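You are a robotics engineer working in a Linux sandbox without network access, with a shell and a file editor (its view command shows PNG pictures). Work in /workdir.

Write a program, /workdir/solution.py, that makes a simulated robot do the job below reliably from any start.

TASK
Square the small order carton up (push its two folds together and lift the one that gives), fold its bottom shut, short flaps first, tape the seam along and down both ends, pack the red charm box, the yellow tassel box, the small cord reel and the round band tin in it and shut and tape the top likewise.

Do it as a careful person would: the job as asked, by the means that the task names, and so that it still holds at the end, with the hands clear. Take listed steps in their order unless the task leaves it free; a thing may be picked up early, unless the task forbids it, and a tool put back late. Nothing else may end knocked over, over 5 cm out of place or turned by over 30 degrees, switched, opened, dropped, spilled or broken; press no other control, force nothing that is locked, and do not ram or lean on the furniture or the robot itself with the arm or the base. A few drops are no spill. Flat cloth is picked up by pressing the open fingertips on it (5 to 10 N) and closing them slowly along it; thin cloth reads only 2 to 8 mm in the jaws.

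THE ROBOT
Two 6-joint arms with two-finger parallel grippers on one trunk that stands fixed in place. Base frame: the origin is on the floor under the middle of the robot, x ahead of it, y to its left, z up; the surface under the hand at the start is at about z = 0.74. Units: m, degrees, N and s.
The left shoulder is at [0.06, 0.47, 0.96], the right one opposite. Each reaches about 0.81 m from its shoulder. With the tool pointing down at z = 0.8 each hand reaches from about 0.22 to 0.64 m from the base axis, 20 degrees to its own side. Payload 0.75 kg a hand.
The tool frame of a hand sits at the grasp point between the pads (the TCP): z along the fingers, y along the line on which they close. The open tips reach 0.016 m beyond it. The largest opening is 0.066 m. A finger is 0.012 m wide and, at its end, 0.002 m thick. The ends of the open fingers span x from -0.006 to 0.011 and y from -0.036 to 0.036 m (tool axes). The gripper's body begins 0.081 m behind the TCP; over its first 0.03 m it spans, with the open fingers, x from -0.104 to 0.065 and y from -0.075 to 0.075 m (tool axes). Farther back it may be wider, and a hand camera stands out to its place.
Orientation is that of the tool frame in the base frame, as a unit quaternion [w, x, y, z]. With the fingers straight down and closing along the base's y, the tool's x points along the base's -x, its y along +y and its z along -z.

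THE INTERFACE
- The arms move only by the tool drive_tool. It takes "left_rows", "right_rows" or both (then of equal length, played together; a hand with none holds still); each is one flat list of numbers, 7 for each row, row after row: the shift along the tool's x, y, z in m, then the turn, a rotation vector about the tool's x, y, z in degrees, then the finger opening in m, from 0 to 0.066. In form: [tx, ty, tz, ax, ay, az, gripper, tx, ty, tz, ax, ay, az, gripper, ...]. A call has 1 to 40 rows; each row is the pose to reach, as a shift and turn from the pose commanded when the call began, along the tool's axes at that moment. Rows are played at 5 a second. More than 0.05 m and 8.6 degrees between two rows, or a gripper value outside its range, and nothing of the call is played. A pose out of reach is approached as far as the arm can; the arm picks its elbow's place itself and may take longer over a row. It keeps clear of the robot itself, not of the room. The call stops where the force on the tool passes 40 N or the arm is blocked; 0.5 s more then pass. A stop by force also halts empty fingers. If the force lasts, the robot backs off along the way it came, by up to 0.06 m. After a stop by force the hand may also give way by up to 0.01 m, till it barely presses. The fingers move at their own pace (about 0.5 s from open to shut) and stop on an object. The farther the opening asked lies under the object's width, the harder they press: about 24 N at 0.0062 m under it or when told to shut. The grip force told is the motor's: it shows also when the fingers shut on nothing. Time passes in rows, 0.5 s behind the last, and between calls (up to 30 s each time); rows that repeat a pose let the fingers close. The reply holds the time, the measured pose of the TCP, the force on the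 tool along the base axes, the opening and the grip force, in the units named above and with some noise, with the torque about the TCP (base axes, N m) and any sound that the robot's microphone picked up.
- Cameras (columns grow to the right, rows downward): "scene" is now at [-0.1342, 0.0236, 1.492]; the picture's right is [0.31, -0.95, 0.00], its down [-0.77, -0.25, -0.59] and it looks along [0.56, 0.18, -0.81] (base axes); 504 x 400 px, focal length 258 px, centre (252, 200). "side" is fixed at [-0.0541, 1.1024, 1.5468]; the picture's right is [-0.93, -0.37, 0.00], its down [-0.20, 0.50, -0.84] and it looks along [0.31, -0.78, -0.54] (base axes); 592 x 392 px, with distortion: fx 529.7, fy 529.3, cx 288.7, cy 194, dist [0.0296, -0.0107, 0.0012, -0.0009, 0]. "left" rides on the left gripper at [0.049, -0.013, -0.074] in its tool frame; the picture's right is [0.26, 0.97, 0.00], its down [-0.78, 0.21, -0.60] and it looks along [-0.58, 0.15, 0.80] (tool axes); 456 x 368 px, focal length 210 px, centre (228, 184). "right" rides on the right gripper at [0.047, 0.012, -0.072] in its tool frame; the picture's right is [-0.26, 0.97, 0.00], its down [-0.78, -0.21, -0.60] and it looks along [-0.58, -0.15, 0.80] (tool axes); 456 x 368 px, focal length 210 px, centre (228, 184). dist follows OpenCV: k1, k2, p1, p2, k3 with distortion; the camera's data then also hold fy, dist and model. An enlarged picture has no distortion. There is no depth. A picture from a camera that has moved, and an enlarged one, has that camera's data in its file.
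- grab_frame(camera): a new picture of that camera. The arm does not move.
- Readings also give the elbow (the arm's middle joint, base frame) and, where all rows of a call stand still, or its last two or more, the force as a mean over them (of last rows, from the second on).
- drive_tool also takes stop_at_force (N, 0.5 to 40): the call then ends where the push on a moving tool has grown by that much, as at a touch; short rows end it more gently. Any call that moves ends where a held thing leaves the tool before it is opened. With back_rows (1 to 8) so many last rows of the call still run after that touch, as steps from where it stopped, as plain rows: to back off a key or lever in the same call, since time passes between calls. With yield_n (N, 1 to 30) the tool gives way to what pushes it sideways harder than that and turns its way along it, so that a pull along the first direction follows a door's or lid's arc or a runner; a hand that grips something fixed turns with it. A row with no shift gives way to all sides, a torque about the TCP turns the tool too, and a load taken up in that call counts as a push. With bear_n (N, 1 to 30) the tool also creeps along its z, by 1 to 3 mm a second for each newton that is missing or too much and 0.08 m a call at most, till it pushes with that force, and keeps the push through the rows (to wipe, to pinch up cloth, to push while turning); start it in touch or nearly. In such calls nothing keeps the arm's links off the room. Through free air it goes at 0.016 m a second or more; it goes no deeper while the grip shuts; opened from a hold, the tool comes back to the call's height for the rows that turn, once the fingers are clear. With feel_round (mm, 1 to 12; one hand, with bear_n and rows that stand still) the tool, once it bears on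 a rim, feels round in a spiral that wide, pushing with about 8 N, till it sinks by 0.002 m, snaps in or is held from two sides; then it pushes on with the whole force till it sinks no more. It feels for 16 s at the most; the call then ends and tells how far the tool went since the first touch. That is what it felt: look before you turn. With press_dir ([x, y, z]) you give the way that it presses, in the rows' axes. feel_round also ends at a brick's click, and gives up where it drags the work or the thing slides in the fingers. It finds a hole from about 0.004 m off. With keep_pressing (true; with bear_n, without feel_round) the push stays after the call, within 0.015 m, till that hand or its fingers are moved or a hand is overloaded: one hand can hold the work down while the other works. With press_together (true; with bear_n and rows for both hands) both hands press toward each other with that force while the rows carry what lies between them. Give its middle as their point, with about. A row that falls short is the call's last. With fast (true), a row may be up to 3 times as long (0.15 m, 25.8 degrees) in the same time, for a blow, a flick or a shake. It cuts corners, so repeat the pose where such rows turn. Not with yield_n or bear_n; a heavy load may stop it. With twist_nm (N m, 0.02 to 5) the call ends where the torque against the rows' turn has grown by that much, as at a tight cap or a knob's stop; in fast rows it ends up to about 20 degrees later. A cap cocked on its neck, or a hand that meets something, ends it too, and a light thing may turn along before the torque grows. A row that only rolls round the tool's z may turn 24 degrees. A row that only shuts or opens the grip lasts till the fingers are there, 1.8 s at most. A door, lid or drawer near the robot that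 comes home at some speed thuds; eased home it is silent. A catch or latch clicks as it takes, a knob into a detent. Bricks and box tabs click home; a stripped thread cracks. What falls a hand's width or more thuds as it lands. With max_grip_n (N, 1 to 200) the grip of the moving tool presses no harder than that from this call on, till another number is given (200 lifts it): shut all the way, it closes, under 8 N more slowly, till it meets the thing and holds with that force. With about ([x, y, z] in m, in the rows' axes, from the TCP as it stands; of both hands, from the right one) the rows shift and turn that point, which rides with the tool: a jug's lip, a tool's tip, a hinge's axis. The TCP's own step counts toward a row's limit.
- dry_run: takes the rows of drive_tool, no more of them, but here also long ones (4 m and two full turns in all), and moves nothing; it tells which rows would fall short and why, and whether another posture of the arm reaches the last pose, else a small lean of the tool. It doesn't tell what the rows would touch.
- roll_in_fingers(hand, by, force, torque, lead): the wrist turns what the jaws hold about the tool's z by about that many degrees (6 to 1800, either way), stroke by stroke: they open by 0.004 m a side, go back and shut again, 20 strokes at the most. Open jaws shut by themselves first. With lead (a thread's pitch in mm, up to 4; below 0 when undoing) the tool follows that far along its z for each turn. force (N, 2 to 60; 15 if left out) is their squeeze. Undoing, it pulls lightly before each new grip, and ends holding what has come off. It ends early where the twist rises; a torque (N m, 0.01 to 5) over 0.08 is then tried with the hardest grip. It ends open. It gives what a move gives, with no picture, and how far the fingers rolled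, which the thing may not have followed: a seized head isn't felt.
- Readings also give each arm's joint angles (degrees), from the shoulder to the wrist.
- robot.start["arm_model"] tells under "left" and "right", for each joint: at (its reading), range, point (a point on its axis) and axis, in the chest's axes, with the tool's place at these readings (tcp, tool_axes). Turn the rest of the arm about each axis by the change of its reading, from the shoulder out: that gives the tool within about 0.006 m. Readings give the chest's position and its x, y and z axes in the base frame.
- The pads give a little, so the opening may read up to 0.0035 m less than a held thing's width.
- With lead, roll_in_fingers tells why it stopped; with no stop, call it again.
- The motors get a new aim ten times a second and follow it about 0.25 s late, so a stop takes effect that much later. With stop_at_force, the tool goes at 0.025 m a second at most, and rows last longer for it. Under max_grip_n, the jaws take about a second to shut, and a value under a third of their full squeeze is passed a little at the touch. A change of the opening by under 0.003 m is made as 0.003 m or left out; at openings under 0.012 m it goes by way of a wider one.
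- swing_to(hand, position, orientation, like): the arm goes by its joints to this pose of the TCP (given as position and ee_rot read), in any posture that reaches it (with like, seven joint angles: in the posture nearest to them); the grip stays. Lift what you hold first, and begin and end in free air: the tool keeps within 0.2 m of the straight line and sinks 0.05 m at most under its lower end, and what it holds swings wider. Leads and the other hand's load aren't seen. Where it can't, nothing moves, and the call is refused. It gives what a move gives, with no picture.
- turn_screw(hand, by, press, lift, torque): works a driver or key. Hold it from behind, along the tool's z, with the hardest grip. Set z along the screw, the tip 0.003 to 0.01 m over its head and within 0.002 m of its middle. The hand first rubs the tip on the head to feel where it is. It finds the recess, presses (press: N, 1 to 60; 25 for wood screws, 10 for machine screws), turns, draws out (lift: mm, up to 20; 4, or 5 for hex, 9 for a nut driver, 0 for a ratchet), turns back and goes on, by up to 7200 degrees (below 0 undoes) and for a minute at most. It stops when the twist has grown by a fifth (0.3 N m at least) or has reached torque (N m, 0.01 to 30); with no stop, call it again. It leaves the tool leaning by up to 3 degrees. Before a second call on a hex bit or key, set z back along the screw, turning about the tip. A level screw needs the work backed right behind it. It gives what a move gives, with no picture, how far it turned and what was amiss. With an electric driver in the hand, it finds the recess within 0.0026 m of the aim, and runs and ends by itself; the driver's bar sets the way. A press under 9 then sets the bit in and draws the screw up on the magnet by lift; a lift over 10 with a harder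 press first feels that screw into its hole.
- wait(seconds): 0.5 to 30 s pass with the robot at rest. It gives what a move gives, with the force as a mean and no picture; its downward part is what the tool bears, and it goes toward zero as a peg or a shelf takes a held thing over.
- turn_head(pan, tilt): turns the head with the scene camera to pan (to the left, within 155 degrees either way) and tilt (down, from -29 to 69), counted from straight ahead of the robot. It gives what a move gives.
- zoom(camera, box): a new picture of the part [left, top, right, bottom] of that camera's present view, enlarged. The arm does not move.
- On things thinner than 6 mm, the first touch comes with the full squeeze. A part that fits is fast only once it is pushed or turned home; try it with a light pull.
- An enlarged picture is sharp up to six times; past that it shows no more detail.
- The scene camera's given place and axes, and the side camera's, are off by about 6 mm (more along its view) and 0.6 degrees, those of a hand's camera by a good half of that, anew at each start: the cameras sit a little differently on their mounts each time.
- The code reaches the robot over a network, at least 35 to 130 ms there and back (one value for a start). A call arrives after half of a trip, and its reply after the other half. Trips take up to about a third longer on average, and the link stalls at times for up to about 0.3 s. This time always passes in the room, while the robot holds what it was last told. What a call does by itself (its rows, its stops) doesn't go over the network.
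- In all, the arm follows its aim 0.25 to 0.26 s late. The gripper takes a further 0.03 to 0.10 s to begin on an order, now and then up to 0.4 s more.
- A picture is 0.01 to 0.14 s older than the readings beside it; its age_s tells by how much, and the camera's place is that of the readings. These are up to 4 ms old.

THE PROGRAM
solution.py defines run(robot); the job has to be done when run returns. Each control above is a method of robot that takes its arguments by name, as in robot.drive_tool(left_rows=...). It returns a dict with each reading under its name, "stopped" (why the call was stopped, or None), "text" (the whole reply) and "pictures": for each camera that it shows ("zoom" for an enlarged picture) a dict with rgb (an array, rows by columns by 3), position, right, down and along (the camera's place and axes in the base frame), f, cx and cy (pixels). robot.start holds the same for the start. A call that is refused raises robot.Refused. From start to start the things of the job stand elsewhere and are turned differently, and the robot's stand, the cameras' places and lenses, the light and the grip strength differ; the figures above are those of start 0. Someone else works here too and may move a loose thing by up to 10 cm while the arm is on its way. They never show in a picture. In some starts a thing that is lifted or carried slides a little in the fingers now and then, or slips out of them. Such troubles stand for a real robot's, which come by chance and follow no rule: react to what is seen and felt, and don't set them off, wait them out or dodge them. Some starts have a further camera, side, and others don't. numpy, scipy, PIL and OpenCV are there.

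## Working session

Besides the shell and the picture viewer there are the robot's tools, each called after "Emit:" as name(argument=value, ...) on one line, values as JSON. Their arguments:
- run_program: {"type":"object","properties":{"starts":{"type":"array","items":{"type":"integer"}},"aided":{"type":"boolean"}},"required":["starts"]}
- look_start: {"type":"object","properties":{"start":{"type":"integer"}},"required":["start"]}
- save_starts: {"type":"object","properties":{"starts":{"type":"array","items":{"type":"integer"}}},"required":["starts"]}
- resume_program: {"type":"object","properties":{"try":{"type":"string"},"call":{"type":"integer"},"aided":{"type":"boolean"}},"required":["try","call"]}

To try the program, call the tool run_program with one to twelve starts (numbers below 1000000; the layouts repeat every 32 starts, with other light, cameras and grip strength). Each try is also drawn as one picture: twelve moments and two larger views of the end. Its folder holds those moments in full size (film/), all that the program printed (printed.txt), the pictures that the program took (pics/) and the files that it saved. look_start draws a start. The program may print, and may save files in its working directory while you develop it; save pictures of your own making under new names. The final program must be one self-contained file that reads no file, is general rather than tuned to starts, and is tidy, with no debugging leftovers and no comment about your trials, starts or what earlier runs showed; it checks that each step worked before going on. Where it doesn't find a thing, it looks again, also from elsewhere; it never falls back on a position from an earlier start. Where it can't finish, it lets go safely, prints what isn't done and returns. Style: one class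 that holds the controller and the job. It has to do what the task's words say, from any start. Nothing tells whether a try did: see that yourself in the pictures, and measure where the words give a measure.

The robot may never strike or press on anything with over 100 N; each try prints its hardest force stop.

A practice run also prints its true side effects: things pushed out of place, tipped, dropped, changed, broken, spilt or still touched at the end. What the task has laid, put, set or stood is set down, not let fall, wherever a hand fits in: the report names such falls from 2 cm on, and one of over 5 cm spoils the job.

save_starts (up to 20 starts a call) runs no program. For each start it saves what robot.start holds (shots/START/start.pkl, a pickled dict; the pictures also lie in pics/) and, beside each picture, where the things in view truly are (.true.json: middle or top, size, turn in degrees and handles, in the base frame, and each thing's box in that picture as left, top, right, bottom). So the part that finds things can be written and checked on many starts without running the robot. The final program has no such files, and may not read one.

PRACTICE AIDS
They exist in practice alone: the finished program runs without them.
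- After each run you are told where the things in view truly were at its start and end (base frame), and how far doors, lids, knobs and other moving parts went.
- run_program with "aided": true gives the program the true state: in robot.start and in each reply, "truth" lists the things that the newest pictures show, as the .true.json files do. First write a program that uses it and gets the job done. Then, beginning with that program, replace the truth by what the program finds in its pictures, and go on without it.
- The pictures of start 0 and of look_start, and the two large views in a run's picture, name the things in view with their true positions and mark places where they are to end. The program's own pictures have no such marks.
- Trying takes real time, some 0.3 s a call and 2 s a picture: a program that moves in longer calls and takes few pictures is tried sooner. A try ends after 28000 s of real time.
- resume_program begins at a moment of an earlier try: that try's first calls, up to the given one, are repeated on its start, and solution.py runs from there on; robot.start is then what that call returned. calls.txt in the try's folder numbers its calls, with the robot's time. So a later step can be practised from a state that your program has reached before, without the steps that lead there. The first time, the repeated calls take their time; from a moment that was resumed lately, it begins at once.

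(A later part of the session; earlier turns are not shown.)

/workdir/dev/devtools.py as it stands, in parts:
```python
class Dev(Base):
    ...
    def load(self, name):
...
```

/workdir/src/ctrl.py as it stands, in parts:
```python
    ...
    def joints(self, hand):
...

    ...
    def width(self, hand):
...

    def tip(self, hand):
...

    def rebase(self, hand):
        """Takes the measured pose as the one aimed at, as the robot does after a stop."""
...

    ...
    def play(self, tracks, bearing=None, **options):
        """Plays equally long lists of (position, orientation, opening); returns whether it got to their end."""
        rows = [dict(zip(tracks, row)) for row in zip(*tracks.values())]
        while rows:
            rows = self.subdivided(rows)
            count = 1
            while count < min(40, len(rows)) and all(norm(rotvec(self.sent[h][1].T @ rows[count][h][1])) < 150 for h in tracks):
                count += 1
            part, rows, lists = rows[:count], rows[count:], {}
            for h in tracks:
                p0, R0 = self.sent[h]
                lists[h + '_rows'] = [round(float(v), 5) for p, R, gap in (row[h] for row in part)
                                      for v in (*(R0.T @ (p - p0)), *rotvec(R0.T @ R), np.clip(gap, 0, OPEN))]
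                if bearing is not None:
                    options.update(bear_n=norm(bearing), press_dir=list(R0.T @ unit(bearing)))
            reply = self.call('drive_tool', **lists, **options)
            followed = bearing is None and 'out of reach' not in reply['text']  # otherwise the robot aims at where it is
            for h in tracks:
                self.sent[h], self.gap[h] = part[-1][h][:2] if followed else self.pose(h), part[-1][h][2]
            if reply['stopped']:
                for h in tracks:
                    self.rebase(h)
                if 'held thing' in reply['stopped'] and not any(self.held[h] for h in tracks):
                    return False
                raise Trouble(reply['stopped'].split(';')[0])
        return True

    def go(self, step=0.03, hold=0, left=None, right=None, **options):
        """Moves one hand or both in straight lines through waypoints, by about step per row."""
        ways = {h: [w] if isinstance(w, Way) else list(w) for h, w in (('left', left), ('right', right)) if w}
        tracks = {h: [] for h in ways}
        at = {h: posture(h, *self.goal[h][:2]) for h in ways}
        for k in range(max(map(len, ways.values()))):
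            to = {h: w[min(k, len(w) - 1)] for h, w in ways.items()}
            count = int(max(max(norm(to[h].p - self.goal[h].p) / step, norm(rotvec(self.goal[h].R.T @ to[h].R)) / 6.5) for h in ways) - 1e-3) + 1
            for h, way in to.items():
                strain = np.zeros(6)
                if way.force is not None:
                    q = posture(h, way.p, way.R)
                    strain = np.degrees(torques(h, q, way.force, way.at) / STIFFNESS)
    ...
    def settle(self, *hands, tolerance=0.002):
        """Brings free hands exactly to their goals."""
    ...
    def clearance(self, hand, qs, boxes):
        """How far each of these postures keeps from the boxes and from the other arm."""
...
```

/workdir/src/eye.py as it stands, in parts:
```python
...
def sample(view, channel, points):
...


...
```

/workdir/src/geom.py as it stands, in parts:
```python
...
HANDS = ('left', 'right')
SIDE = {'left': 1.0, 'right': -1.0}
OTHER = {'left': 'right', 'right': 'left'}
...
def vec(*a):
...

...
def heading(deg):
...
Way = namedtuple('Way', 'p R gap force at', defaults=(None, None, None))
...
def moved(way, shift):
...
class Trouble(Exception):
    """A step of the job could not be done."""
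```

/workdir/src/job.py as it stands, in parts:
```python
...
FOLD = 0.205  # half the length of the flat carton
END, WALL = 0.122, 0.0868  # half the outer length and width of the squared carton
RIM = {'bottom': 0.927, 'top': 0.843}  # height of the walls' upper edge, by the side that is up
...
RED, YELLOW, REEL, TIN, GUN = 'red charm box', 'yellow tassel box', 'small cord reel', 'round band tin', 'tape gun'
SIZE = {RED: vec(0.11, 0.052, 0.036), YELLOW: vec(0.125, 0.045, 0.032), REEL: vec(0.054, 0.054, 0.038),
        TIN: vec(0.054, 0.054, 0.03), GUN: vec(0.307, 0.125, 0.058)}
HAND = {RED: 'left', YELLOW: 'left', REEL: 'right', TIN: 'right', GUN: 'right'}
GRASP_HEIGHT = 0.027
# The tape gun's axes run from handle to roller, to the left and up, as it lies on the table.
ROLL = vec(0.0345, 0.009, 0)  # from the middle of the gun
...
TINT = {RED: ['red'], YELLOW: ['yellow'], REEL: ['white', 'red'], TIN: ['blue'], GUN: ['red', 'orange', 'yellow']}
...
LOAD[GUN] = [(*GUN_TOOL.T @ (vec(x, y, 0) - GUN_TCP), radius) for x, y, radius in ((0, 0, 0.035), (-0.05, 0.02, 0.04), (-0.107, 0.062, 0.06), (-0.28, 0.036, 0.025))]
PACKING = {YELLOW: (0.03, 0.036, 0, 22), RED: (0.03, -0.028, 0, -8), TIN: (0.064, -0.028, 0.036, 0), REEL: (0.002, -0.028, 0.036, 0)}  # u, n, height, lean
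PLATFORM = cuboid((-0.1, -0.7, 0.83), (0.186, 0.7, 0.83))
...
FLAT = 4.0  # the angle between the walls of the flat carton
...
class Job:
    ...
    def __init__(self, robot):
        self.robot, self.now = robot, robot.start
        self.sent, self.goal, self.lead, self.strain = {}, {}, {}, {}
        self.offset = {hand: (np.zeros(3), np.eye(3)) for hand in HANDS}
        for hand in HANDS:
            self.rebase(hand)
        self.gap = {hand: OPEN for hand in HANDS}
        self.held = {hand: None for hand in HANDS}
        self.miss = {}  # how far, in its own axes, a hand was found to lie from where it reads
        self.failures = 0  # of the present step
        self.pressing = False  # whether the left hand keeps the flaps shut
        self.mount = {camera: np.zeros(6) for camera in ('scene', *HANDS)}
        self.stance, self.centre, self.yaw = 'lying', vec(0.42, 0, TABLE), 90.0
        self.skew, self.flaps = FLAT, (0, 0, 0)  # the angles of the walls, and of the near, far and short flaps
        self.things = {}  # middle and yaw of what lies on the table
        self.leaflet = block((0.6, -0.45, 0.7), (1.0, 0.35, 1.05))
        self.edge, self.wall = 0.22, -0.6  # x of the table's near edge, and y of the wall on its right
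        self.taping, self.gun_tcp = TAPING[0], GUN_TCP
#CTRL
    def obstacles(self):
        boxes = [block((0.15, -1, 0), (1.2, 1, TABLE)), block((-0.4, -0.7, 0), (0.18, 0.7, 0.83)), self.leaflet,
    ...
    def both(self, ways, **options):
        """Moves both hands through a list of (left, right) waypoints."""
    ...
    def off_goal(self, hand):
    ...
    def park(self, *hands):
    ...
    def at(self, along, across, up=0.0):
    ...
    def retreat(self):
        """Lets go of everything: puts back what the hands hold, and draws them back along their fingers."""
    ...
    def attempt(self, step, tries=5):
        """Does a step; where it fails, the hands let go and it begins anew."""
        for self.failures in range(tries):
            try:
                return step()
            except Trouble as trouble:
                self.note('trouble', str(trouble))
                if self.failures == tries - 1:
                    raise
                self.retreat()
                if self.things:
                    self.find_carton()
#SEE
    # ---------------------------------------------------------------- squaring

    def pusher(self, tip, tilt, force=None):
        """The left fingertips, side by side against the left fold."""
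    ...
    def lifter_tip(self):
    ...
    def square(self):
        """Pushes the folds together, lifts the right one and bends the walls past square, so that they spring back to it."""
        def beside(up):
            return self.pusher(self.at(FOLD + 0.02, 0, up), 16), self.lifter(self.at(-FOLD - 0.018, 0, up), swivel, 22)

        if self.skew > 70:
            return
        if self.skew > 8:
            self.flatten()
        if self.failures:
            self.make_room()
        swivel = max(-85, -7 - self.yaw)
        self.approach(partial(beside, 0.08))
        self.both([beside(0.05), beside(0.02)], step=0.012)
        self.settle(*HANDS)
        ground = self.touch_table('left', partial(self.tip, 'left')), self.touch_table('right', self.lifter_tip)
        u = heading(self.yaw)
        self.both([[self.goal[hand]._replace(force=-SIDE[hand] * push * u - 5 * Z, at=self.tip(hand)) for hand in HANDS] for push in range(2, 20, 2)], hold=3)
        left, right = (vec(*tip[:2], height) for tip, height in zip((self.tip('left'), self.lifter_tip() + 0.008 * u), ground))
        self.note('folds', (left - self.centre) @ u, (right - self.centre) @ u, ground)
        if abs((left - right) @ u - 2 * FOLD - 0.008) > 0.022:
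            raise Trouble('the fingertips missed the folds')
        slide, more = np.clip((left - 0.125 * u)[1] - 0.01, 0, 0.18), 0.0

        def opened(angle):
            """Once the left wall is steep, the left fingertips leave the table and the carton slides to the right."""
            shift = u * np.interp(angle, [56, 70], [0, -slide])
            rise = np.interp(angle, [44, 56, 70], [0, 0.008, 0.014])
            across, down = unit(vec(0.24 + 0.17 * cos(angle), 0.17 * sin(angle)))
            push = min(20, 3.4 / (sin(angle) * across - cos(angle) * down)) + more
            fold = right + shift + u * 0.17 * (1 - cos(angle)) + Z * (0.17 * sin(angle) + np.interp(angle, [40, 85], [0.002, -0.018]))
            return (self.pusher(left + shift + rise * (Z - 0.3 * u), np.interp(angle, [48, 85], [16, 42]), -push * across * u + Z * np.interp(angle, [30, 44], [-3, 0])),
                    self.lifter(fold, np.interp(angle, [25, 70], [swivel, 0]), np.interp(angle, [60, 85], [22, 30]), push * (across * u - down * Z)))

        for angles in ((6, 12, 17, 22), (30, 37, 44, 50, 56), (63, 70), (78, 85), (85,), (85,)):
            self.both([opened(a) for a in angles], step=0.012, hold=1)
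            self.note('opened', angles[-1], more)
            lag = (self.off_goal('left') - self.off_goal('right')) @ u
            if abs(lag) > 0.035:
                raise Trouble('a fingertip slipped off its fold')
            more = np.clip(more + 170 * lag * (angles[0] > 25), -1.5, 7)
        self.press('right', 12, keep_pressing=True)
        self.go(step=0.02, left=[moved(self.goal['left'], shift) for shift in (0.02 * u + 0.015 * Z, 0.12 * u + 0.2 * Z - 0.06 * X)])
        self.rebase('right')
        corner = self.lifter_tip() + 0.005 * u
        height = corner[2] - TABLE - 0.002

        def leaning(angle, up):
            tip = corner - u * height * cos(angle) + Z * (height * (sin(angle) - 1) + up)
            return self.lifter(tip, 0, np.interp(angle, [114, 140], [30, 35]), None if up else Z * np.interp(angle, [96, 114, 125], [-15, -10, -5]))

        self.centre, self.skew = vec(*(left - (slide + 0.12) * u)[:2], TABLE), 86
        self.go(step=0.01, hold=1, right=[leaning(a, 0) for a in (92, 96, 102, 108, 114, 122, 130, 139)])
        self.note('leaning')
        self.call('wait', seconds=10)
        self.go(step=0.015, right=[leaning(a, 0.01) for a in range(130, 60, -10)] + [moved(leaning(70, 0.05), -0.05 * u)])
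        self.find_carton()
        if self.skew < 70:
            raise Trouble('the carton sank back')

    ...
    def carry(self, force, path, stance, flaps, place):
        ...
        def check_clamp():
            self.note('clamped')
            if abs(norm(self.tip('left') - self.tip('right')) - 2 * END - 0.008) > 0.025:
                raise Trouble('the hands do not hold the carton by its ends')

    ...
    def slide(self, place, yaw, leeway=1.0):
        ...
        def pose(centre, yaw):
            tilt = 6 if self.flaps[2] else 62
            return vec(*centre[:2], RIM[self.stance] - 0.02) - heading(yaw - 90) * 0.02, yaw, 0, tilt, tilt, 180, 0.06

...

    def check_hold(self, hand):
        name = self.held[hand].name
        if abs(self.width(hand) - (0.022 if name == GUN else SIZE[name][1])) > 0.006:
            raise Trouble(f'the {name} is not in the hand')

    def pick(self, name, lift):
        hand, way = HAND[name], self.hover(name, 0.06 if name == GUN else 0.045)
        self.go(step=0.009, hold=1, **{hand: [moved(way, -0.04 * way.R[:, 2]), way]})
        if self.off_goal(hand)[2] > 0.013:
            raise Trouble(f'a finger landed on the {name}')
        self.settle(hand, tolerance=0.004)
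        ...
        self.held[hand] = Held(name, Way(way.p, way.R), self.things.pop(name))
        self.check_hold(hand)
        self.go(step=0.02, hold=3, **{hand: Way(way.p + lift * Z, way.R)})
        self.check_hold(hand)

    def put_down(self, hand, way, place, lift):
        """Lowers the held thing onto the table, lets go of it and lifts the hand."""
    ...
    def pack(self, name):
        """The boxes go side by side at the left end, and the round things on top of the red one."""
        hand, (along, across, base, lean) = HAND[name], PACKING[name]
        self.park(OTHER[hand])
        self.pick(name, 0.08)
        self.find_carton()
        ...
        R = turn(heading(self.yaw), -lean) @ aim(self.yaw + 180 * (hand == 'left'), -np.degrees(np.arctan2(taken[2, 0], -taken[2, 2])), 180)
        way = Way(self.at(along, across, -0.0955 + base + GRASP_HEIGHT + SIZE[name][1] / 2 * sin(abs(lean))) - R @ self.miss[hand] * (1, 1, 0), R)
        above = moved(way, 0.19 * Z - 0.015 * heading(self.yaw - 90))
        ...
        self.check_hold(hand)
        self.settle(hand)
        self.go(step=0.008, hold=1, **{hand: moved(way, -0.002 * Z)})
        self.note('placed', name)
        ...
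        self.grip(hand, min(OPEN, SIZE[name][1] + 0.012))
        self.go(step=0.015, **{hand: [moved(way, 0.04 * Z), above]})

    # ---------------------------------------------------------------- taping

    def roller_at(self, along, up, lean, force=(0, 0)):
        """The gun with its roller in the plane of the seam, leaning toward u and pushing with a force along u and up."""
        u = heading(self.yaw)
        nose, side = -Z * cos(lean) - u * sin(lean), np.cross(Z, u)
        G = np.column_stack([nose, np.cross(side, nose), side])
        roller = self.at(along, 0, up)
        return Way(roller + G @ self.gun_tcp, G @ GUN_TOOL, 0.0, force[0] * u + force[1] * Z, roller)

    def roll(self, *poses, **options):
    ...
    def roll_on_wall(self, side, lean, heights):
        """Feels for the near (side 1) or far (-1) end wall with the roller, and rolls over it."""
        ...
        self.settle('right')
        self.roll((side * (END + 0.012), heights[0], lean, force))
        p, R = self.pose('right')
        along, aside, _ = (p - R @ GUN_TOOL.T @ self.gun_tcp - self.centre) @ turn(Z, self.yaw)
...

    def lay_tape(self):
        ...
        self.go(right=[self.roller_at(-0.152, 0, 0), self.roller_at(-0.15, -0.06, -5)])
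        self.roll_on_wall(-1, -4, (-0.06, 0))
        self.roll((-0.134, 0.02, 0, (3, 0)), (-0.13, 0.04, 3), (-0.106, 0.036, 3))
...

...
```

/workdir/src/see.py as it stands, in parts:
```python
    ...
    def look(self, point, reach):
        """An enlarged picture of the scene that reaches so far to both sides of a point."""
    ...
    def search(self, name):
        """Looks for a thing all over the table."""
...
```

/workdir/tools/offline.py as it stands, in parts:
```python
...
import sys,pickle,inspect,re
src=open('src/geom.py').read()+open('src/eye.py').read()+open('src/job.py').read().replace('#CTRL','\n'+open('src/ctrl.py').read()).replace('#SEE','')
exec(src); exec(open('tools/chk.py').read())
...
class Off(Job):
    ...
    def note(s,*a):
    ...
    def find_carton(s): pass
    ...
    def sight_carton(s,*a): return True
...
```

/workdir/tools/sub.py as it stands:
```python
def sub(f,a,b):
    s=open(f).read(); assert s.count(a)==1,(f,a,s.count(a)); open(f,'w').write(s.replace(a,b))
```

```bash
cd /workdir && python3 - <<'P'
import json,glob
t=json.load(open(sorted(glob.glob('shots/4/*scene*.true.json')+glob.glob('shots/4/pics/*scene*.true.json'))[0]))
t=t if isinstance(t,list) else t.get('things',t)
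for x in t:
    if 'carton' in x['name'] and 'flap' not in x['name']: print({k:v for k,v in x.items() if k!='box'})
P
grep -h -B1 "opened 22" runs/07[0-8]*/log.txt | grep folds | sed 's/g[0-9]*//g' | cut -c1-110 | tail -19
```

```text
{'name': 'small order carton inside', 'top': [0.259, 0.149, 0.828], 'size': [0.228, 0.158], 'yaw': -82.0}
{'name': 'small order carton back wall', 'centre': [0.325, -0.014, 0.752], 'moves': 'turns', 'axis': [-0.99, -0.13, 0.0], 'pivot': [0.341, -0.133, 0.75], 'now': 178.0, 'shut_open': [90.0, 0.0]}
{'name': 'small order carton right wall', 'centre': [0.33, -0.049, 0.745], 'moves': 'turns', 'axis': [-0.99, -0.13, 0.0], 'pivot': [0.319, 0.036, 0.743], 'now': 2.0, 'shut_open': [90.0, 0.0]}
{'name': 'small order carton left wall', 'centre': [0.298, 0.189, 0.749], 'moves': 'turns', 'axis': [-0.99, -0.13, 0.0], 'pivot': [0.309, 0.105, 0.75], 'now': 2.0, 'shut_open': [90.0, 0.0]}
[95|104] folds 0.2 -0.214 [0.005,0.001]: L e(-7,-13,-0) F(-2,11,8)  R e(0,-6,-0) F(-6,-17,13)  | wall2
[69|79] folds 0.209 -0.212 [0.002,0.001]: L e(5,-4,-0) F(-3,19,12)  R e(4,-5,-0) F(-5,-18,12)  | wall2
[70|87] folds 0.213 -0.198 [0.005,-0.001]: L e(4,1,0) F(-1,16,7)  R e(-4,8,0) F(1,-12,7)  | wall2
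[124|155] folds 0.217 -0.214 [0.004,-0.001]: L e(7,5,-0) F(-6,18,20)  R e(5,-6,-0) F(-2,-21,18)  | wall2
[129|162] folds 0.207 -0.206 [0.004,0.001]: L e(5,-5,0) F(-0,10,10)  R e(3,2,-0) F(-4,-16,18)  | wall2
[112|123] folds 0.195 -0.219 [0.005,0.001]: L e(-10,-18,1) F(0,10,2)  R e(1,-12,-0) F(-5,-18,12)  | wall2
[69|79] folds 0.222 -0.199 [0.001,0.0]: L e(3,9,-0) F(-6,22,13)  R e(-2,8,1) F(-3,-14,5)  | wall2
[103|163] folds 0.228 -0.191 [0.002,0.001]: L e(0,15,-0) F(-10,25,22)  R e(-11,16,-0) F(-3,-12,3)  | wall9
[117|131] folds 0.221 -0.209 [0.744,0.739]: L e(3,-4,0) F(-3,15,8)  R e(-8,15,-0) F(2,-12,6)  | wall2
[113|133] folds 0.215 -0.196 [0.744,0.747]: L e(-5,-10,2) F(-1,8,3)  R e(-16,25,-2) F(0,-9,5)  | wall2
[69|78] folds 0.21 -0.211 [0.741,0.74]: L e(-5,-17,1) F(-4,11,0)  R e(-0,15,4) F(-0,-11,1)  | wall2
[87|102] folds 0.199 -0.206 [0.742,0.743]: L e(-14,-22,1) F(-1,5,-0)  R e(-5,24,-0) F(-1,-4,-0)  | wall2
[115|135] folds 0.22 -0.21 [0.744,0.739]: L e(-1,-5,0) F(-3,14,10)  R e(-8,12,0) F(2,-10,6)  | wall2
[128|154] folds 0.215 -0.195 [0.744,0.745]: L e(-4,-11,0) F(-1,10,8)  R e(-14,26,2) F(2,-6,-1)  | wall2
[172|215] folds 0.207 -0.217 [0.745,0.741]: L e(-1,-17,5) F(1,0,1)  R e(-1,7,0) F(-4,-17,24)  | wall2
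[194|248] folds 0.206 -0.221 [0.745,0.741]: L e(-10,-20,3) F(-1,1,-0)  R e(-1,3,-0) F(-3,-16,24)  | wall2
[92|114] folds 0.216 -0.199 [0.745,0.741]: L e(-6,-10,0) F(-1,7,1)  R e(-17,23,2) F(-1,-7,4)  | wall2
[136|177] folds 0.214 -0.199 [0.746,0.742]: L e(-6,-10,-2) F(-1,3,-0)  R e(-28,25,1) F(-1,-4,1)  | wall2
[66|76] folds 0.223 -0.201 [0.74,0.739]: L e(2,-2,-0) F(-6,16,11)  R e(-9,22,0) F(1,-8,6)  | wall2
```

```bash
cd /workdir && python3 tools/lg.py 078_start13 10 13 | cut -c1-170; grep -h "inside" runs/07[15]*/log.txt | tail -3 | cut -c1-200
```

```text
078_start13
#10@321
[332] at tassel: L e(0,2,2) F(0,0,1) g66 item-tcp(4,0,13) t0
[335] gripped tassel: L e(-2,2,0) F(-1,0,3) g44 item-tcp(5,1,11) t0
[337] carton 2% wall88 L0 R-0 F-0 d(7,4) yaw96 s90
 route -2,16,112,0,52,-154 -41,-20,103,-7,59,-63 -59,29,68,21,75,19
[342] placed tassel: L e(1,0,1) F(1,-1,0) g44 item-tcp(-3,-4,7) t25
 inside tassel(23,44,-80) y-0 t0 wall88 F-0 L0 N-43 R-0 d(5,3) yaw96
#11@345
[353] at charm: L e(0,-1,-1) F(-1,1,1) g66 item-tcp(3,-2,8) t0
[356] gripped charm: L e(-1,0,-2) F(0,-1,5) g51 item-tcp(2,-3,7) t0
[358] carton 3% wall88 L0 F-0 N-43 d(5,3) yaw96 s89
 route -23,12,119,0,50,-47 -36,-5,98,-1,74,-17 -55,33,59,-7,91,28
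[362] placed charm: L e(2,1,4) F(-1,1,5) g51 item-tcp(-4,-3,14) t7
 inside tassel(23,44,-80) y0 t0 charm(22,-30,-78) y1 t3 wall88 N-43 L0 F-0 R-0 d(5,4) yaw96
#12@365
[377] at band: R e(1,1,0) F(-2,-1,1) g66 item-tcp(12,-2,7) t0
[380] gripped band: R e(3,3,1) F(-2,0,0) g53 item-tcp(14,-1,7) t0
[382] carton 3% R-0 F-0 N-43 d(5,4) yaw96 s89
 route 19,19,116,46,27,-76 40,11,78,18,46,-56 59,36,53,21,66,-42
 STOP 383 in row 4 (right hand): the held thing left the tool r171,-261,-50 F0,1,0
!TROUBLE stopped in row 4 (right hand): the held thing left the tool
[389] carton 2% wall88 L0 R-0 d(5,4) yaw96 s89
[398] at band: R e(0,-1,0) F(-1,0,1) g66 item-tcp(8,-2,9) t0 thud
[401] gripped band: R e(2,1,1) F(0,-1,0) g53 item-tcp(10,-1,9) t0
[403] carton 2% R-0 F-0 N-43 d(5,4) yaw96 s89
 route 23,24,107,41,30,-70 19,12,91,26,55,-52 59,36,54,21,65,-42
[409] placed band: R e(6,-1,3) F(2,0,3) g53 item-tcp(-1,1,12) t2
 inside tassel(25,36,-80) y2 t0 charm(23,-38,-78) y2 t0 band(74,-32,-45) y-50 t0 wall88 L0 N-43 F-0 R-0 d(5,-3) yaw98
#13@412
[415] thing cor 3% E(12,-17,0)
[417] thing cor 4% E(13,-11,0)
[420] at cord: R e(2,1,0) F(-1,-1,2) g66 item-tcp(17,11,-1) t0
[423] gripped cord: R e(3,1,0) F(-1,-2,0) g53 item-tcp(16,7,-1) t0
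[425] carton 6% R-0 N-43 L0 F-0 d(5,-3) yaw98 s89
 route 46,-1,146,-64,24,101 6,-20,106,-19,57,32 55,27,68,24,62,-51
[431] placed cord: R e(3,4,12) F(-1,-1,7) g53 item-tcp(0,0,8) t37
 inside tassel(23,43,-80) y1 t0 charm(22,-30,-78) y1 t3 band(100,-22,-69) y-88 t90 cord(28,-11,-41) y-83 t3 wall88 N-43 L0 F-0 R-0 d(4,4) yaw98
   inside  tassel(24,43,-78) y4 t1 charm(22,-31,-78) y3 t3 wall88 N-44 L-0 F1 R-0 d(6,6) yaw96 z792 t90
   inside  tassel(24,39,-79) y4 t1 charm(23,-33,-78) y4 t0 band(74,-25,-45) y-36 t0 wall88 L-0 N-44 F1 R-0 d(7,4) yaw96 z792 t90
   inside  tassel(19,38,-79) y2 t1 charm(20,-35,-78) y1 t3 band(67,-26,-43) y-38 t3 cord(-2,-31,-43) y-55 t3 wall88 N-44 F1 L-0 R-0 d(1,-0) yaw94 z792 t90
```

```bash
cd /workdir && python3 - <<'P'
import glob,re
for d in sorted(glob.glob('runs/0[5-7]*')):
    try: L=open(d+'/log.txt').read().split('\n')
    except: continue
    g={}; out=[]
    for l in L:
        m=re.search(r'\] (gripped|placed) (\w+):.*item-tcp\(([^)]*)\)',l)
        if m and m[1]=='gripped': g[m[2]]=m[3]
        elif m: out.append(f"{m[2][:3]} {g.get(m[2])} > {m[3]}")
    if out: print(d[5:], ' | '.join(out))
P
```

```text
056_start0 tas -2,3,9 > -8,-2,-2 | cha -2,2,10 > -3,-2,4 | ban 9,-1,11 > 4,1,-3 | cor 4,-2,7 > 6,-0,7
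059_start0 tas -2,4,11 > -11,-1,7 | cha 1,2,8 > -2,-1,9 | ban 11,-1,11 > 14,-0,11 | cor 2,-1,6 > 5,0,6
071_start0 tas 3,4,10 > -6,-1,6 | cha -2,-2,9 > -8,-1,10 | ban 17,-0,4 > 19,-1,4 | cor 13,1,3 > 16,-0,3
075_start3 tas -1,-1,9 > -4,-2,9 | cha 1,-2,7 > -5,-3,7 | ban 9,1,8 > 5,1,10 | cor 4,-0,5 > 5,1,8
078_start13 tas 5,1,11 > -3,-4,7 | cha 2,-3,7 > -4,-3,14 | ban 10,-1,9 > -1,1,12 | cor 16,7,-1 > -0,-0,8
078_start7 tas -0,3,7 > -1,-4,6
```

```bash
cd /workdir && python3 tools/lg.py 078_start13 14 17 | cut -c1-170; python3 tools/lg.py 075_start3 16 16 | cut -c1-170;
```

```text
078_start13
#14@434
[437] carton 7% wall88 L0 R-0 F-0 N-43 d(4,4) yaw98 s89
[439] shorts in : L e(7,5,2) F(-1,3,4) g66 R e(14,-6,3) F(0,-3,5) g66 | wall88 L89 R86 F-0 d(4,4) yaw98
 STOP 441 in row 5 (right hand): the held thing left the tool r2,2,-0 F1,-1,-1
[443] shorts bent : L e(6,3,1) F(0,0,2) g66 R e(0,0,-1) F(5,4,-1) g22 | wall88 R158 L89 F-0 d(4,3) yaw97
[446] carton 5% wall88 L52 R97 F-0 N-43 d(2,3) yaw97 s90
#15@446
 TEXT 448 right hand out of reach,approached as far as the arm can: row 32 (row 32: the arm would meet the robot's body; short by 0.003 m a
[449] carton 5% wall88 N-43 L52 F-0 R97 d(3,5) yaw97 s90
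[451] held : L e(10,3,8) F(5,-3,4) g50 R e(0,1,-3) F(-1,0,1) g0 | wall88 L99 F-0 N-43 R97 d(3,5) yaw97
[453] near down : L e(7,3,8) F(2,1,3) g50 R e(6,-5,-5) F(0,-5,10) g0 | wall88 L98 N90 F-0 R97 d(4,2) yaw97
[457] carton 2% wall88 N52 L86 F-0 R97 d(4,2) yaw97 s90
#16@457
[460] carton 2% E(-6,-4,0) wall88 L86 R97 N52 F-0 d(4,4) yaw97 | [90,52,-1]
[463] clamped : L e(-4,8,1) F(-14,26,15) g60 R e(15,-18,-3) F(1,-23,1) g0 | wall88 L86 R97 N55 F-0 d(4,10) yaw100 z793 t90
!TROUBLE the hands do not hold the carton by its ends
[468] carton 2% wall88 L86 F-0 N51 d(40,-1) yaw97 s90
[471] carton 2% wall88 R96 L86 N51 F-0 d(4,5) yaw97 s90
[476] clamped : L e(-5,12,-2) F(-12,22,13) g60 R e(11,-17,-3) F(-1,-22,2) g0 | wall88 L86 R96 N55 F-0 d(5,10) yaw99 z794 t90 thud
!TROUBLE the hands do not hold the carton by its ends
[481] carton 2% E(-3,-6,1) wall88 L85 F-0 N46 d(29,-2) yaw97 | [90,52,-3]
[484] carton 2% wall88 L85 R96 N46 F-0 d(3,6) yaw97 s90
[489] clamped : L e(-6,15,-2) F(-12,24,13) g60 R e(14,-14,-1) F(0,-21,3) g0 | wall88 R96 L86 N51 F-0 d(9,10) yaw98 z794 t90
!TROUBLE the hands do not hold the carton by its ends
[494] carton 2% wall88 L86 F-0 N49 d(30,-4) yaw94 s90
[497] carton 1% wall88 L86 R96 N49 F-0 d(3,-1) yaw94 s90
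[502] clamped : L e(-6,16,-2) F(-11,24,12) g60 R e(15,-13,-1) F(-2,-25,3) g0 | wall88 L86 R96 N55 F-0 pitch-5 d(10,4) yaw95 z795 t90
!TROUBLE the hands do not hold the carton by its ends
[503] end : L e(-6,16,-2) F(-11,24,12) g60 R e(15,-13,-1) F(-2,-25,3) g0 | wall88 L86 R96 N55 F-0 pitch-5 d(10,4) yaw95 z795 t90
FAILED RuntimeError('dev stop') ['attempt:617','note:1410']

075_start3
#16@509
[512] carton 1% E(-7,-7,1) wall88 L86 R96 N51 F0 d(4,6) yaw97 | [90,53,0]
[517] clamped : L e(-2,6,0) F(-11,20,10) g61 R e(9,-15,-2) F(2,-18,1) g0 | wall88 L86 R96 N52 F0 d(5,10) yaw99
[519] clamped : L e(19,18,0) F(-6,26,10) g60 R e(4,-7,-1) F(6,-12,1) g0 | wall88 L86 R96 N50 F0 d(-98,-10) yaw94
[521] clamped : L e(2,4,0) F(-15,21,10) g60 R e(8,-16,4) F(9,-9,2) g0 | wall88 L85 R96 N49 F0 d(0,7) yaw146 z796 t91
[524] carton 3% E(-3,-6,1) wall88 R95 L86 N51 F0 d(0,4) yaw145 | [90,53,-1]
[527] carton 2% wall88 F0 N51 L86 R95 d(3,6) yaw145 s90
[529] far down : L e(12,9,-7) F(0,1,5) g0 R e(2,1,1) F(0,-1,0) g0 | wall89 F90 N51 L90 R95 d(-4,5) yaw144
[532] carton 3% wall89 N51 F52 L88 R95 d(-4,5) yaw144 s90
```

```bash
cd /workdir && grep -h -A4 "^## 6" runs/07[58]*/log.txt | grep clamped | cut -c1-150 | head -5; grep -h -A4 "^## 8" runs/07[58]*/log.txt | grep clamped | cut -c1-150 | head -3; python3 tools/pics.py 078_start13 1.0 1 463
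```

```text
[141|227] clamped : L e(1,6,-1) F(-6,19,3) g60 R e(11,-10,3) F(-1,-19,3) g0 | wall88 L94 R96 N54 F-1 d(3,12) yaw97 z877 t90
[143|229] clamped : L e(3,8,-2) F(-7,20,3) g60 R e(7,-7,4) F(6,-12,2) g0 | wall88 L94 R96 N52 F-1 d(-110,9) yaw96 z876 t90
[145|232] clamped : L e(-6,0,-2) F(-12,11,2) g60 R e(3,-7,3) F(7,-6,0) g0 | wall88 L94 R96 N53 F-1 d(4,4) yaw150 z876 t89
[156|247] clamped : L e(-1,1,1) F(-6,16,4) g60 R e(6,-3,2) F(0,-14,-0) g0 | wall88 L99 R98 N54 F-0 d(2,6) yaw100 z877 t90 l<6,-22,32> r<-6,-30,31>
[158|249] clamped : L e(4,4,2) F(-5,18,3) g60 R e(3,-1,1) F(6,-10,-1) g0 | wall88 L99 R98 N55 F-0 d(-106,-1) yaw98 z877 t90 l<6,-22,32> r<-6,-28,30>
[346|584] clamped : L e(-7,1,0) F(-12,11,3) g60 R e(2,0,2) F(13,-3,-0) g0 | wall88 L91 R95 N90 F90 d(7,-4) yaw154 z876 t89
[348|586] clamped : L e(-8,-1,-3) F(-9,3,2) g60 R e(3,0,8) F(4,-6,-1) g0 | wall88 L91 R95 N90 F90 pitch-9 d(4,-3) yaw154 z878 t89
[350|589] clamped : L e(-5,3,-1) F(-7,17,2) g60 R e(11,-8,11) F(7,-10,-1) g0 | wall88 L91 R95 N90 F90 pitch-10 d(-1,-3) yaw104 z882 t90
ok
```

View /workdir/view/a.png

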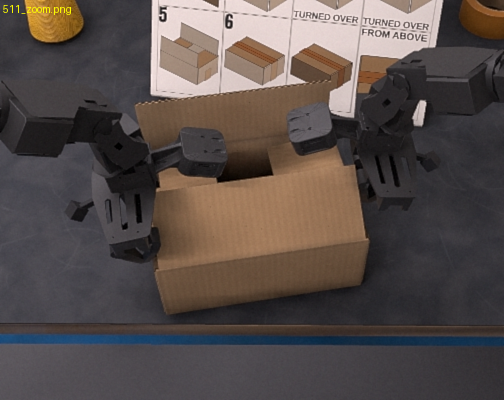

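```bash
cd /workdir && cp -r src /tmp/src_078 && python3 - <<'P'
exec(open('tools/sub.py').read())
J='src/job.py'
# squaring
sub(J,"return self.pusher(self.at(FOLD + 0.02, 0, up), 16),","return self.pusher(self.at(FOLD + 0.02, 0, up), 12),")
sub(J,"""        u = heading(self.yaw)
        self.both([[self.goal[hand]._replace(force=-SIDE[hand] * push * u - 5 * Z, at=self.tip(hand)) for hand in HANDS] for push in range(2, 20, 2)], hold=3)
""","""        u, yaw = heading(self.yaw), self.yaw
        fence, ram = self.goal['left']._replace(at=self.tip('left')), moved(self.goal['right'], 0.04 * u)._replace(at=self.lifter_tip() + 0.04 * u)
        self.both([(fence._replace(force=-push * u - 7 * Z), ram._replace(force=push * u - 3 * Z)) for push in range(0, 14, 2)], step=0.005, hold=3)
""")
sub(J,"push = min(20, 3.4 /","push = min(22 + self.failures, 3.4 /")
sub(J,"np.interp(angle, [48, 85], [16, 42]), -push * across * u + Z * np.interp(angle, [30, 44], [-3, 0])),","np.interp(angle, [30, 48, 85], [12, 16, 42]), -push * across * u + Z * np.interp(angle, [17, 44], [-7, 0])),")
sub(J,"""        for angles in ((6, 12, 17, 22), (30, 37, 44, 50, 56), (63, 70), (78, 85), (85,), (85,)):
            self.both([opened(a) for a in angles], step=0.012, hold=1)
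            self.note('opened', angles[-1], more)
            lag = (self.off_goal('left') - self.off_goal('right')) @ u
            if abs(lag) > 0.035:
                raise Trouble('a fingertip slipped off its fold')
            more = np.clip(more + 170 * lag * (angles[0] > 25), -1.5, 7)
""","""        def open_by(*angles):
            """Returns by how much the hands stay farther apart than they should."""
            self.both([opened(a) for a in angles], step=0.012, hold=1)
            self.note('opened', angles[-1], more)
            lag = (self.off_goal('left') - self.off_goal('right')) @ u
            if abs(lag) > 0.035:
                raise Trouble('a fingertip slipped off its fold')
            return lag

        open_by(0.1, 0.2, 0.5, 1, 2, 4, 8, 12, 17, 22)
        lag = open_by(30, 37, 44, 50, 56)
        self.centre = left - 0.185 * u
        if self.sight_carton([(yaw, 56), (yaw, FLAT)]) and self.skew < 35:
            raise Trouble('the fold did not give')
        self.yaw = yaw
        for angles in ((63, 70), (78, 85), (85,), (85,)):
            more = np.clip(more + 170 * lag, -1.5, 7)
            lag = open_by(*angles)
""")
# retreat and attempt
sub(J,"""        self.pressing = False
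        for hand in HANDS:
            self.rebase(hand)
            p, R = self.pose(hand)
            if self.held[hand] and self.width(hand) < 0.01:
                self.things[self.held[hand].name], self.held[hand] = self.held[hand].place, None
            if self.clearance(hand, self.joints(hand), self.obstacles())[0] < 0.02:
                back = 0.1 * Z if self.held[hand] else 0.03 * Z - 0.06 * R[:, 2]
                self.go(step=0.015, **{hand: Way(p + back, R)})
""","""        self.pressing, ways = False, {}
        for hand in HANDS:
            p, R = self.pose(hand)
            if self.clearance(hand, self.joints(hand), self.obstacles())[0] < 0.02:
                ways[hand] = Way(p, R), Way(p + (0.1 * Z if self.held[hand] else 0.03 * Z - 0.06 * R[:, 2]), R)
        if ways:
            self.go(step=0.015, **ways)
""")
sub(J,"""            try:
                return step()
            except Trouble as trouble:
                self.note('trouble', str(trouble))
                if self.failures == tries - 1:
                    raise
                self.retreat()
                if self.things:
                    self.find_carton()
""","""            try:
                if self.failures:
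                    self.retreat()
                if self.failures and self.things:
                    self.find_carton()
                return step()
            except Trouble as trouble:
                self.note('trouble', str(trouble))
                if self.failures == tries - 1:
                    raise
""")
# lost things
C='src/ctrl.py'
sub(C,"""            if reply['stopped']:
                for h in tracks:
                    self.rebase(h)
                if 'held thing' in reply['stopped'] and not any(self.held[h] for h in tracks):
                    return False
                raise Trouble(reply['stopped'].split(';')[0])
        return True
""","""                if reply['stopped']:
                    self.rebase(h)
            why = (reply['stopped'] or '').split(';')[0]
            for h in tracks:
                self.check_hold(h, 'held thing' in why and f'{h} hand' in why)
            if 'held thing' in why:
                return False
            if why:
                raise Trouble(why)
        return True

    def check_hold(self, hand, gone=False):
        \"\"\"Gives a thing up for lost if it has left the hand; it is then looked for from where it was taken.\"\"\"
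        if self.held[hand]:
            name, _, place = self.held[hand]
            if gone or self.width(hand) < GIRTH[name] - 0.008:
                self.things[name], self.held[hand] = place, None
                self.gap[hand] = self.width(hand)
                raise Trouble(f'the {name} is not in the hand')
""")
sub(J,"""    def check_hold(self, hand):
        name = self.held[hand].name
        if abs(self.width(hand) - (0.022 if name == GUN else SIZE[name][1])) > 0.006:
            raise Trouble(f'the {name} is not in the hand')

""","")
sub(J,"""        self.check_hold(hand)
        self.go(step=0.02, hold=3, **{hand: Way(way.p + lift * Z, way.R)})
        self.check_hold(hand)
""","""        self.check_hold(hand)
        self.go(step=0.02, hold=3, **{hand: Way(way.p + lift * Z, way.R)})
        if self.width(hand) > GIRTH[name] + 0.006:
            raise Trouble(f'the {name} sits askew in the hand')
""")
sub(J,"GRASP_HEIGHT = 0.027\n","GIRTH = {RED: 0.052, YELLOW: 0.045, REEL: 0.054, TIN: 0.054, GUN: 0.022}  # where the fingers take it\nGRASP_HEIGHT = 0.027\n")
# packing
sub(J,"TIN: (0.064, -0.028, 0.036, 0), REEL: (0.002, -0.028, 0.036, 0)}","TIN: (0.06, 0.016, 0.035, 14), REEL: (0.0, -0.028, 0.036, 0)}")
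sub(J,"""        \"\"\"The boxes go side by side at the left end, and the round things on top of the red one.\"\"\"
        hand, (along, across, base, lean) = HAND[name], PACKING[name]
        self.park(OTHER[hand])
""","""        \"\"\"The boxes go side by side at the left end, and the round things on top of them.\"\"\"
        hand, (along, across, base, lean) = HAND[name], PACKING[name]
        if self.failures and self.lies_inside(name):
            self.things.pop(name, None)
            return
        self.park(OTHER[hand])
""")
sub(J,"- R @ self.miss[hand] * (1, 1, 0), R)","- R @ self.miss[hand] * (0.6, 0.6, 0), R)")
sub(J,"""        self.check_hold(hand)
        self.settle(hand)
""","""        self.settle(hand)
""")
sub(J,"""        self.go(step=0.015, **{hand: [moved(way, 0.04 * Z), above]})
""","""        self.go(step=0.015, **{hand: [moved(way, 0.04 * Z), above]})
        self.park(hand)
        if not self.lies_inside(name):
            raise Trouble(f'the {name} is not to be seen in the carton')

    def lies_inside(self, name):
        \"\"\"Whether a thing's colour shows through the carton's open top.\"\"\"
        opening = [self.at(along, across) for along in np.arange(-0.108, 0.11, 0.004) for across in np.arange(-0.08, 0.06, 0.004)]
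        shown = sample(self.look(self.centre, 0.2), TINT[name][0], np.array(opening)).sum()
        self.note('taped', [shown])
        return shown > 20
""")
# far wall
sub(J,"""        self.roll((side * (END + 0.012), heights[0], lean, force))
""","""        self.roll((side * (END + 0.004), heights[0], lean), (side * (END + 0.004), heights[0], lean), (side * (END + 0.012), heights[0], lean, force))
""")
sub(J,"self.roll_on_wall(-1, -4, (-0.06, 0))","self.roll_on_wall(-1, -4, (-0.06, -0.008))")
sub(J,"            tilt = 6 if self.flaps[2] else 62\n            return vec(*centre[:2], RIM[self.stance] - 0.02) - heading(yaw - 90) * 0.02,","            tilt = 14 if self.flaps[2] else 62\n            return vec(*centre[:2], RIM[self.stance] - 0.02) - heading(yaw - 90) * (0.01 if self.flaps[2] else 0.02),")
sub(J,"- 2 * END - 0.008) > 0.025:","- 2 * END - 0.01) > 0.028:")
P
grep -n "def sample" -A8 src/eye.py; cat tools/offline.py | head -60
```

```text
31:def sample(view, channel, points):
32-    columns, rows = np.clip(project(view, points), 0, vec(*view[channel].shape[1::-1]) - 1).astype(int).T
33-    return view[channel][rows, columns]
34-
35-
36-def remounted(view, error):
37-    """A view whose camera is shifted along and turned about its own axes."""
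38-    axes = np.array([view['right'], view['down'], view['along']])
39-    right, down, along = Rotation.from_rotvec(error[3:], degrees=True).as_matrix().T @ axes
"""kinematic check of the job on the saved layouts: offline.py [layouts]"""
import sys,pickle,inspect,re
src=open('src/geom.py').read()+open('src/eye.py').read()+open('src/job.py').read().replace('#CTRL','\n'+open('src/ctrl.py').read()).replace('#SEE','')
exec(src); exec(open('tools/chk.py').read())
LAY=pickle.load(open('dev/layouts.pkl','rb'))
STEPS=('square','stand_up','slide','turn_over','fold_short_flaps','fold_near_flap','fold_far_flap','hold_flaps_shut','flare_near_flap','lay_tape','put_back','put_down','flatten','align','pack','pick','park','survey','make_room','move_aside')
ERR={}; BACK=pickle.load(open('dev/back.pkl','rb'))
ASIDE=[]
class R0:
    def __init__(s,st): s.start=dict(st)
class Off(Job):
    def __init__(s,k):
        s.T,st=LAY[k]; super().__init__(R0(st)); s.log={}; s.w={}; s.k=k
    def call(s,name,**kw): return s.now
    def note(s,*a):
        if a[0]=='aside': ASIDE.append('%d:%s%.0f'%(s.k,a[1].split()[-2][0],100*norm(a[2]-a[3]))+('!%.0f,%.0f'%tuple(vec(*s.free_room(a[1],a[3]))*1000) if min(s.free_room(a[1],a[3])-vec(.011,.029))<0 else ''))
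    def play(s,tracks,**kw):
        for h in tracks:
            g=s.goal[h]; x,y,z,w=Rotation.from_matrix(g.R).as_quat(); s.now[h+'_position']=g.p; s.now[h+'_ee_rot']=[w,x,y,z]; s.gap[h]=tracks[h][-1][2]; s.sent[h]=g[:2]
        return True
    def width(s,h):
        f=inspect.stack()[1].frame.f_locals
        return SIZE[f['name']][1] if f.get('name',GUN)!=GUN else .022
    def command(s,h,before,q,strain):
        f=sys._getframe(); names=[]
        while f: names.append(f.f_code.co_name); f=f.f_back
        step=[n for n in names if n in STEPS][0]; tr='travel' in names
        s.log.setdefault((s.stance[0]+':'+step+('/t' if tr else ''),h),[]).append((q,s.gap[h],[list(x) for x in LOAD[s.held[h].name]] if s.held[h] else [],dict(s.things),s.joints(OTHER[h])))
        return forward(h,q)
    def survey(s):
        a,b=vec(*s.T['left wall']['centre']),vec(*s.T['back wall']['centre']); s.centre=vec(*((.17*a+.24*b)/.41)[:2],TABLE); s.yaw=azimuth(a-b)
        for n in (RED,YELLOW,REEL,TIN): s.things[n]=vec(*s.T[n]['centre']),s.T[n]['yaw']
        g=s.T.get('red tape gun',{'centre':[s.centre[0]+.03,min(s.centre[1]-.39,-.33),.769],'yaw':(s.k*7)%19-8}); s.things[GUN]=vec(*g['centre']),g['yaw']; s.leaflet=block((BACK[s.k]+.015,s.centre[1]-.22,.7),(1,s.centre[1]+.25,1.05)); s.park(*HANDS)
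    def travel(s,h,way):
        try: super().travel(h,way)
        except Trouble as e:
            f=[x.function for x in inspect.stack() if x.function in STEPS][0]; ERR.setdefault((s.stance,f,str(e)),[]).append((s.k,posture(h,way.p,way.R).round().astype(int).tolist()))
            s.goal[h]=way; s.play({h:[(0,0,way.gap or 0)]})
    def touch_table(s,h,t): s.press(h); return TABLE
    def check_tape(s): pass
    def press(s,h,*a,**k):
        if not k: g=s.goal[h]; s.go(**{h:Way(g.p-.02*Z-SIDE[h]*.013*heading(s.yaw),g.R)})
    def find_carton(s): pass
    def settle(s,*a,**k): pass
    def sight_carton(s,*a): return True
    def taped(s): return True
    def attempt(s,f,*a): f()
    def retreat(s): pass
    def run(s):
        for _,f in s.plan(): f()
    def find(s,*a): pass
    def find_roller(s): pass
    def sight(s,*a): return True
FIX=dict(table=block((.1,-1,0),(1,1,.74)),plat=block((-.4,-1,0),(.18,1,.83)))
out={}
for k in [int(a) for a in sys.argv[1:]] or [k for k in range(32) if k!=27]:
    j=Off(k)
    try: j.run()
    except Trouble as e: print(k,'TROUBLE',e,[f.name for f in __import__('traceback').extract_tb(sys.exc_info()[2])][2:],j.stance)
    for (tag,h),rows in j.log.items():  File "<stdin>", line 20
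    ""","""        def open_by(*angles):
        ^^^^^^^^^^^^^^^^^^^^^^^^^^^^^^^^
SyntaxError: invalid syntax. Perhaps you forgot a comma?
```

```bash
cd /workdir && ls -t /tmp/bash_jobs.*/ | head -3; d=$(ls -td /tmp/bash_jobs.*/*/ | sed -n 2p); ls $d; cat > tools/patch.py <<'P'
"""patch.py < text: blocks '@@ file' / '<<<<' old '====' new '>>>>'"""
import sys,re
files={}; f=None
for m in re.finditer(r'^@@ (\S+)\n|^<<<<\n(.*?)^====\n(.*?)^>>>>\n',sys.stdin.read(),re.S|re.M):
    if m[1]: f='/workdir/'+(m[1] if '/' in m[1] else f'src/{m[1]}.py'); files.setdefault(f,open(f).read()); continue
    old,new=m[2],m[3]
    if old not in files[f]: old,new=old[:-1],new[:-1]
    if files[f].count(old)!=1: print('MISS',files[f].count(old),old[:70]); continue
    files[f]=files[f].replace(old,new)
for f,s in files.items(): open(f,'w').write(s)
P
```

```text
3a60dfadf37a
__pycache__
dev
mk.sh
mka.sh
mkd.sh
pics
runs
shots
solution.py
src
src_old1
start0
tools
view
```

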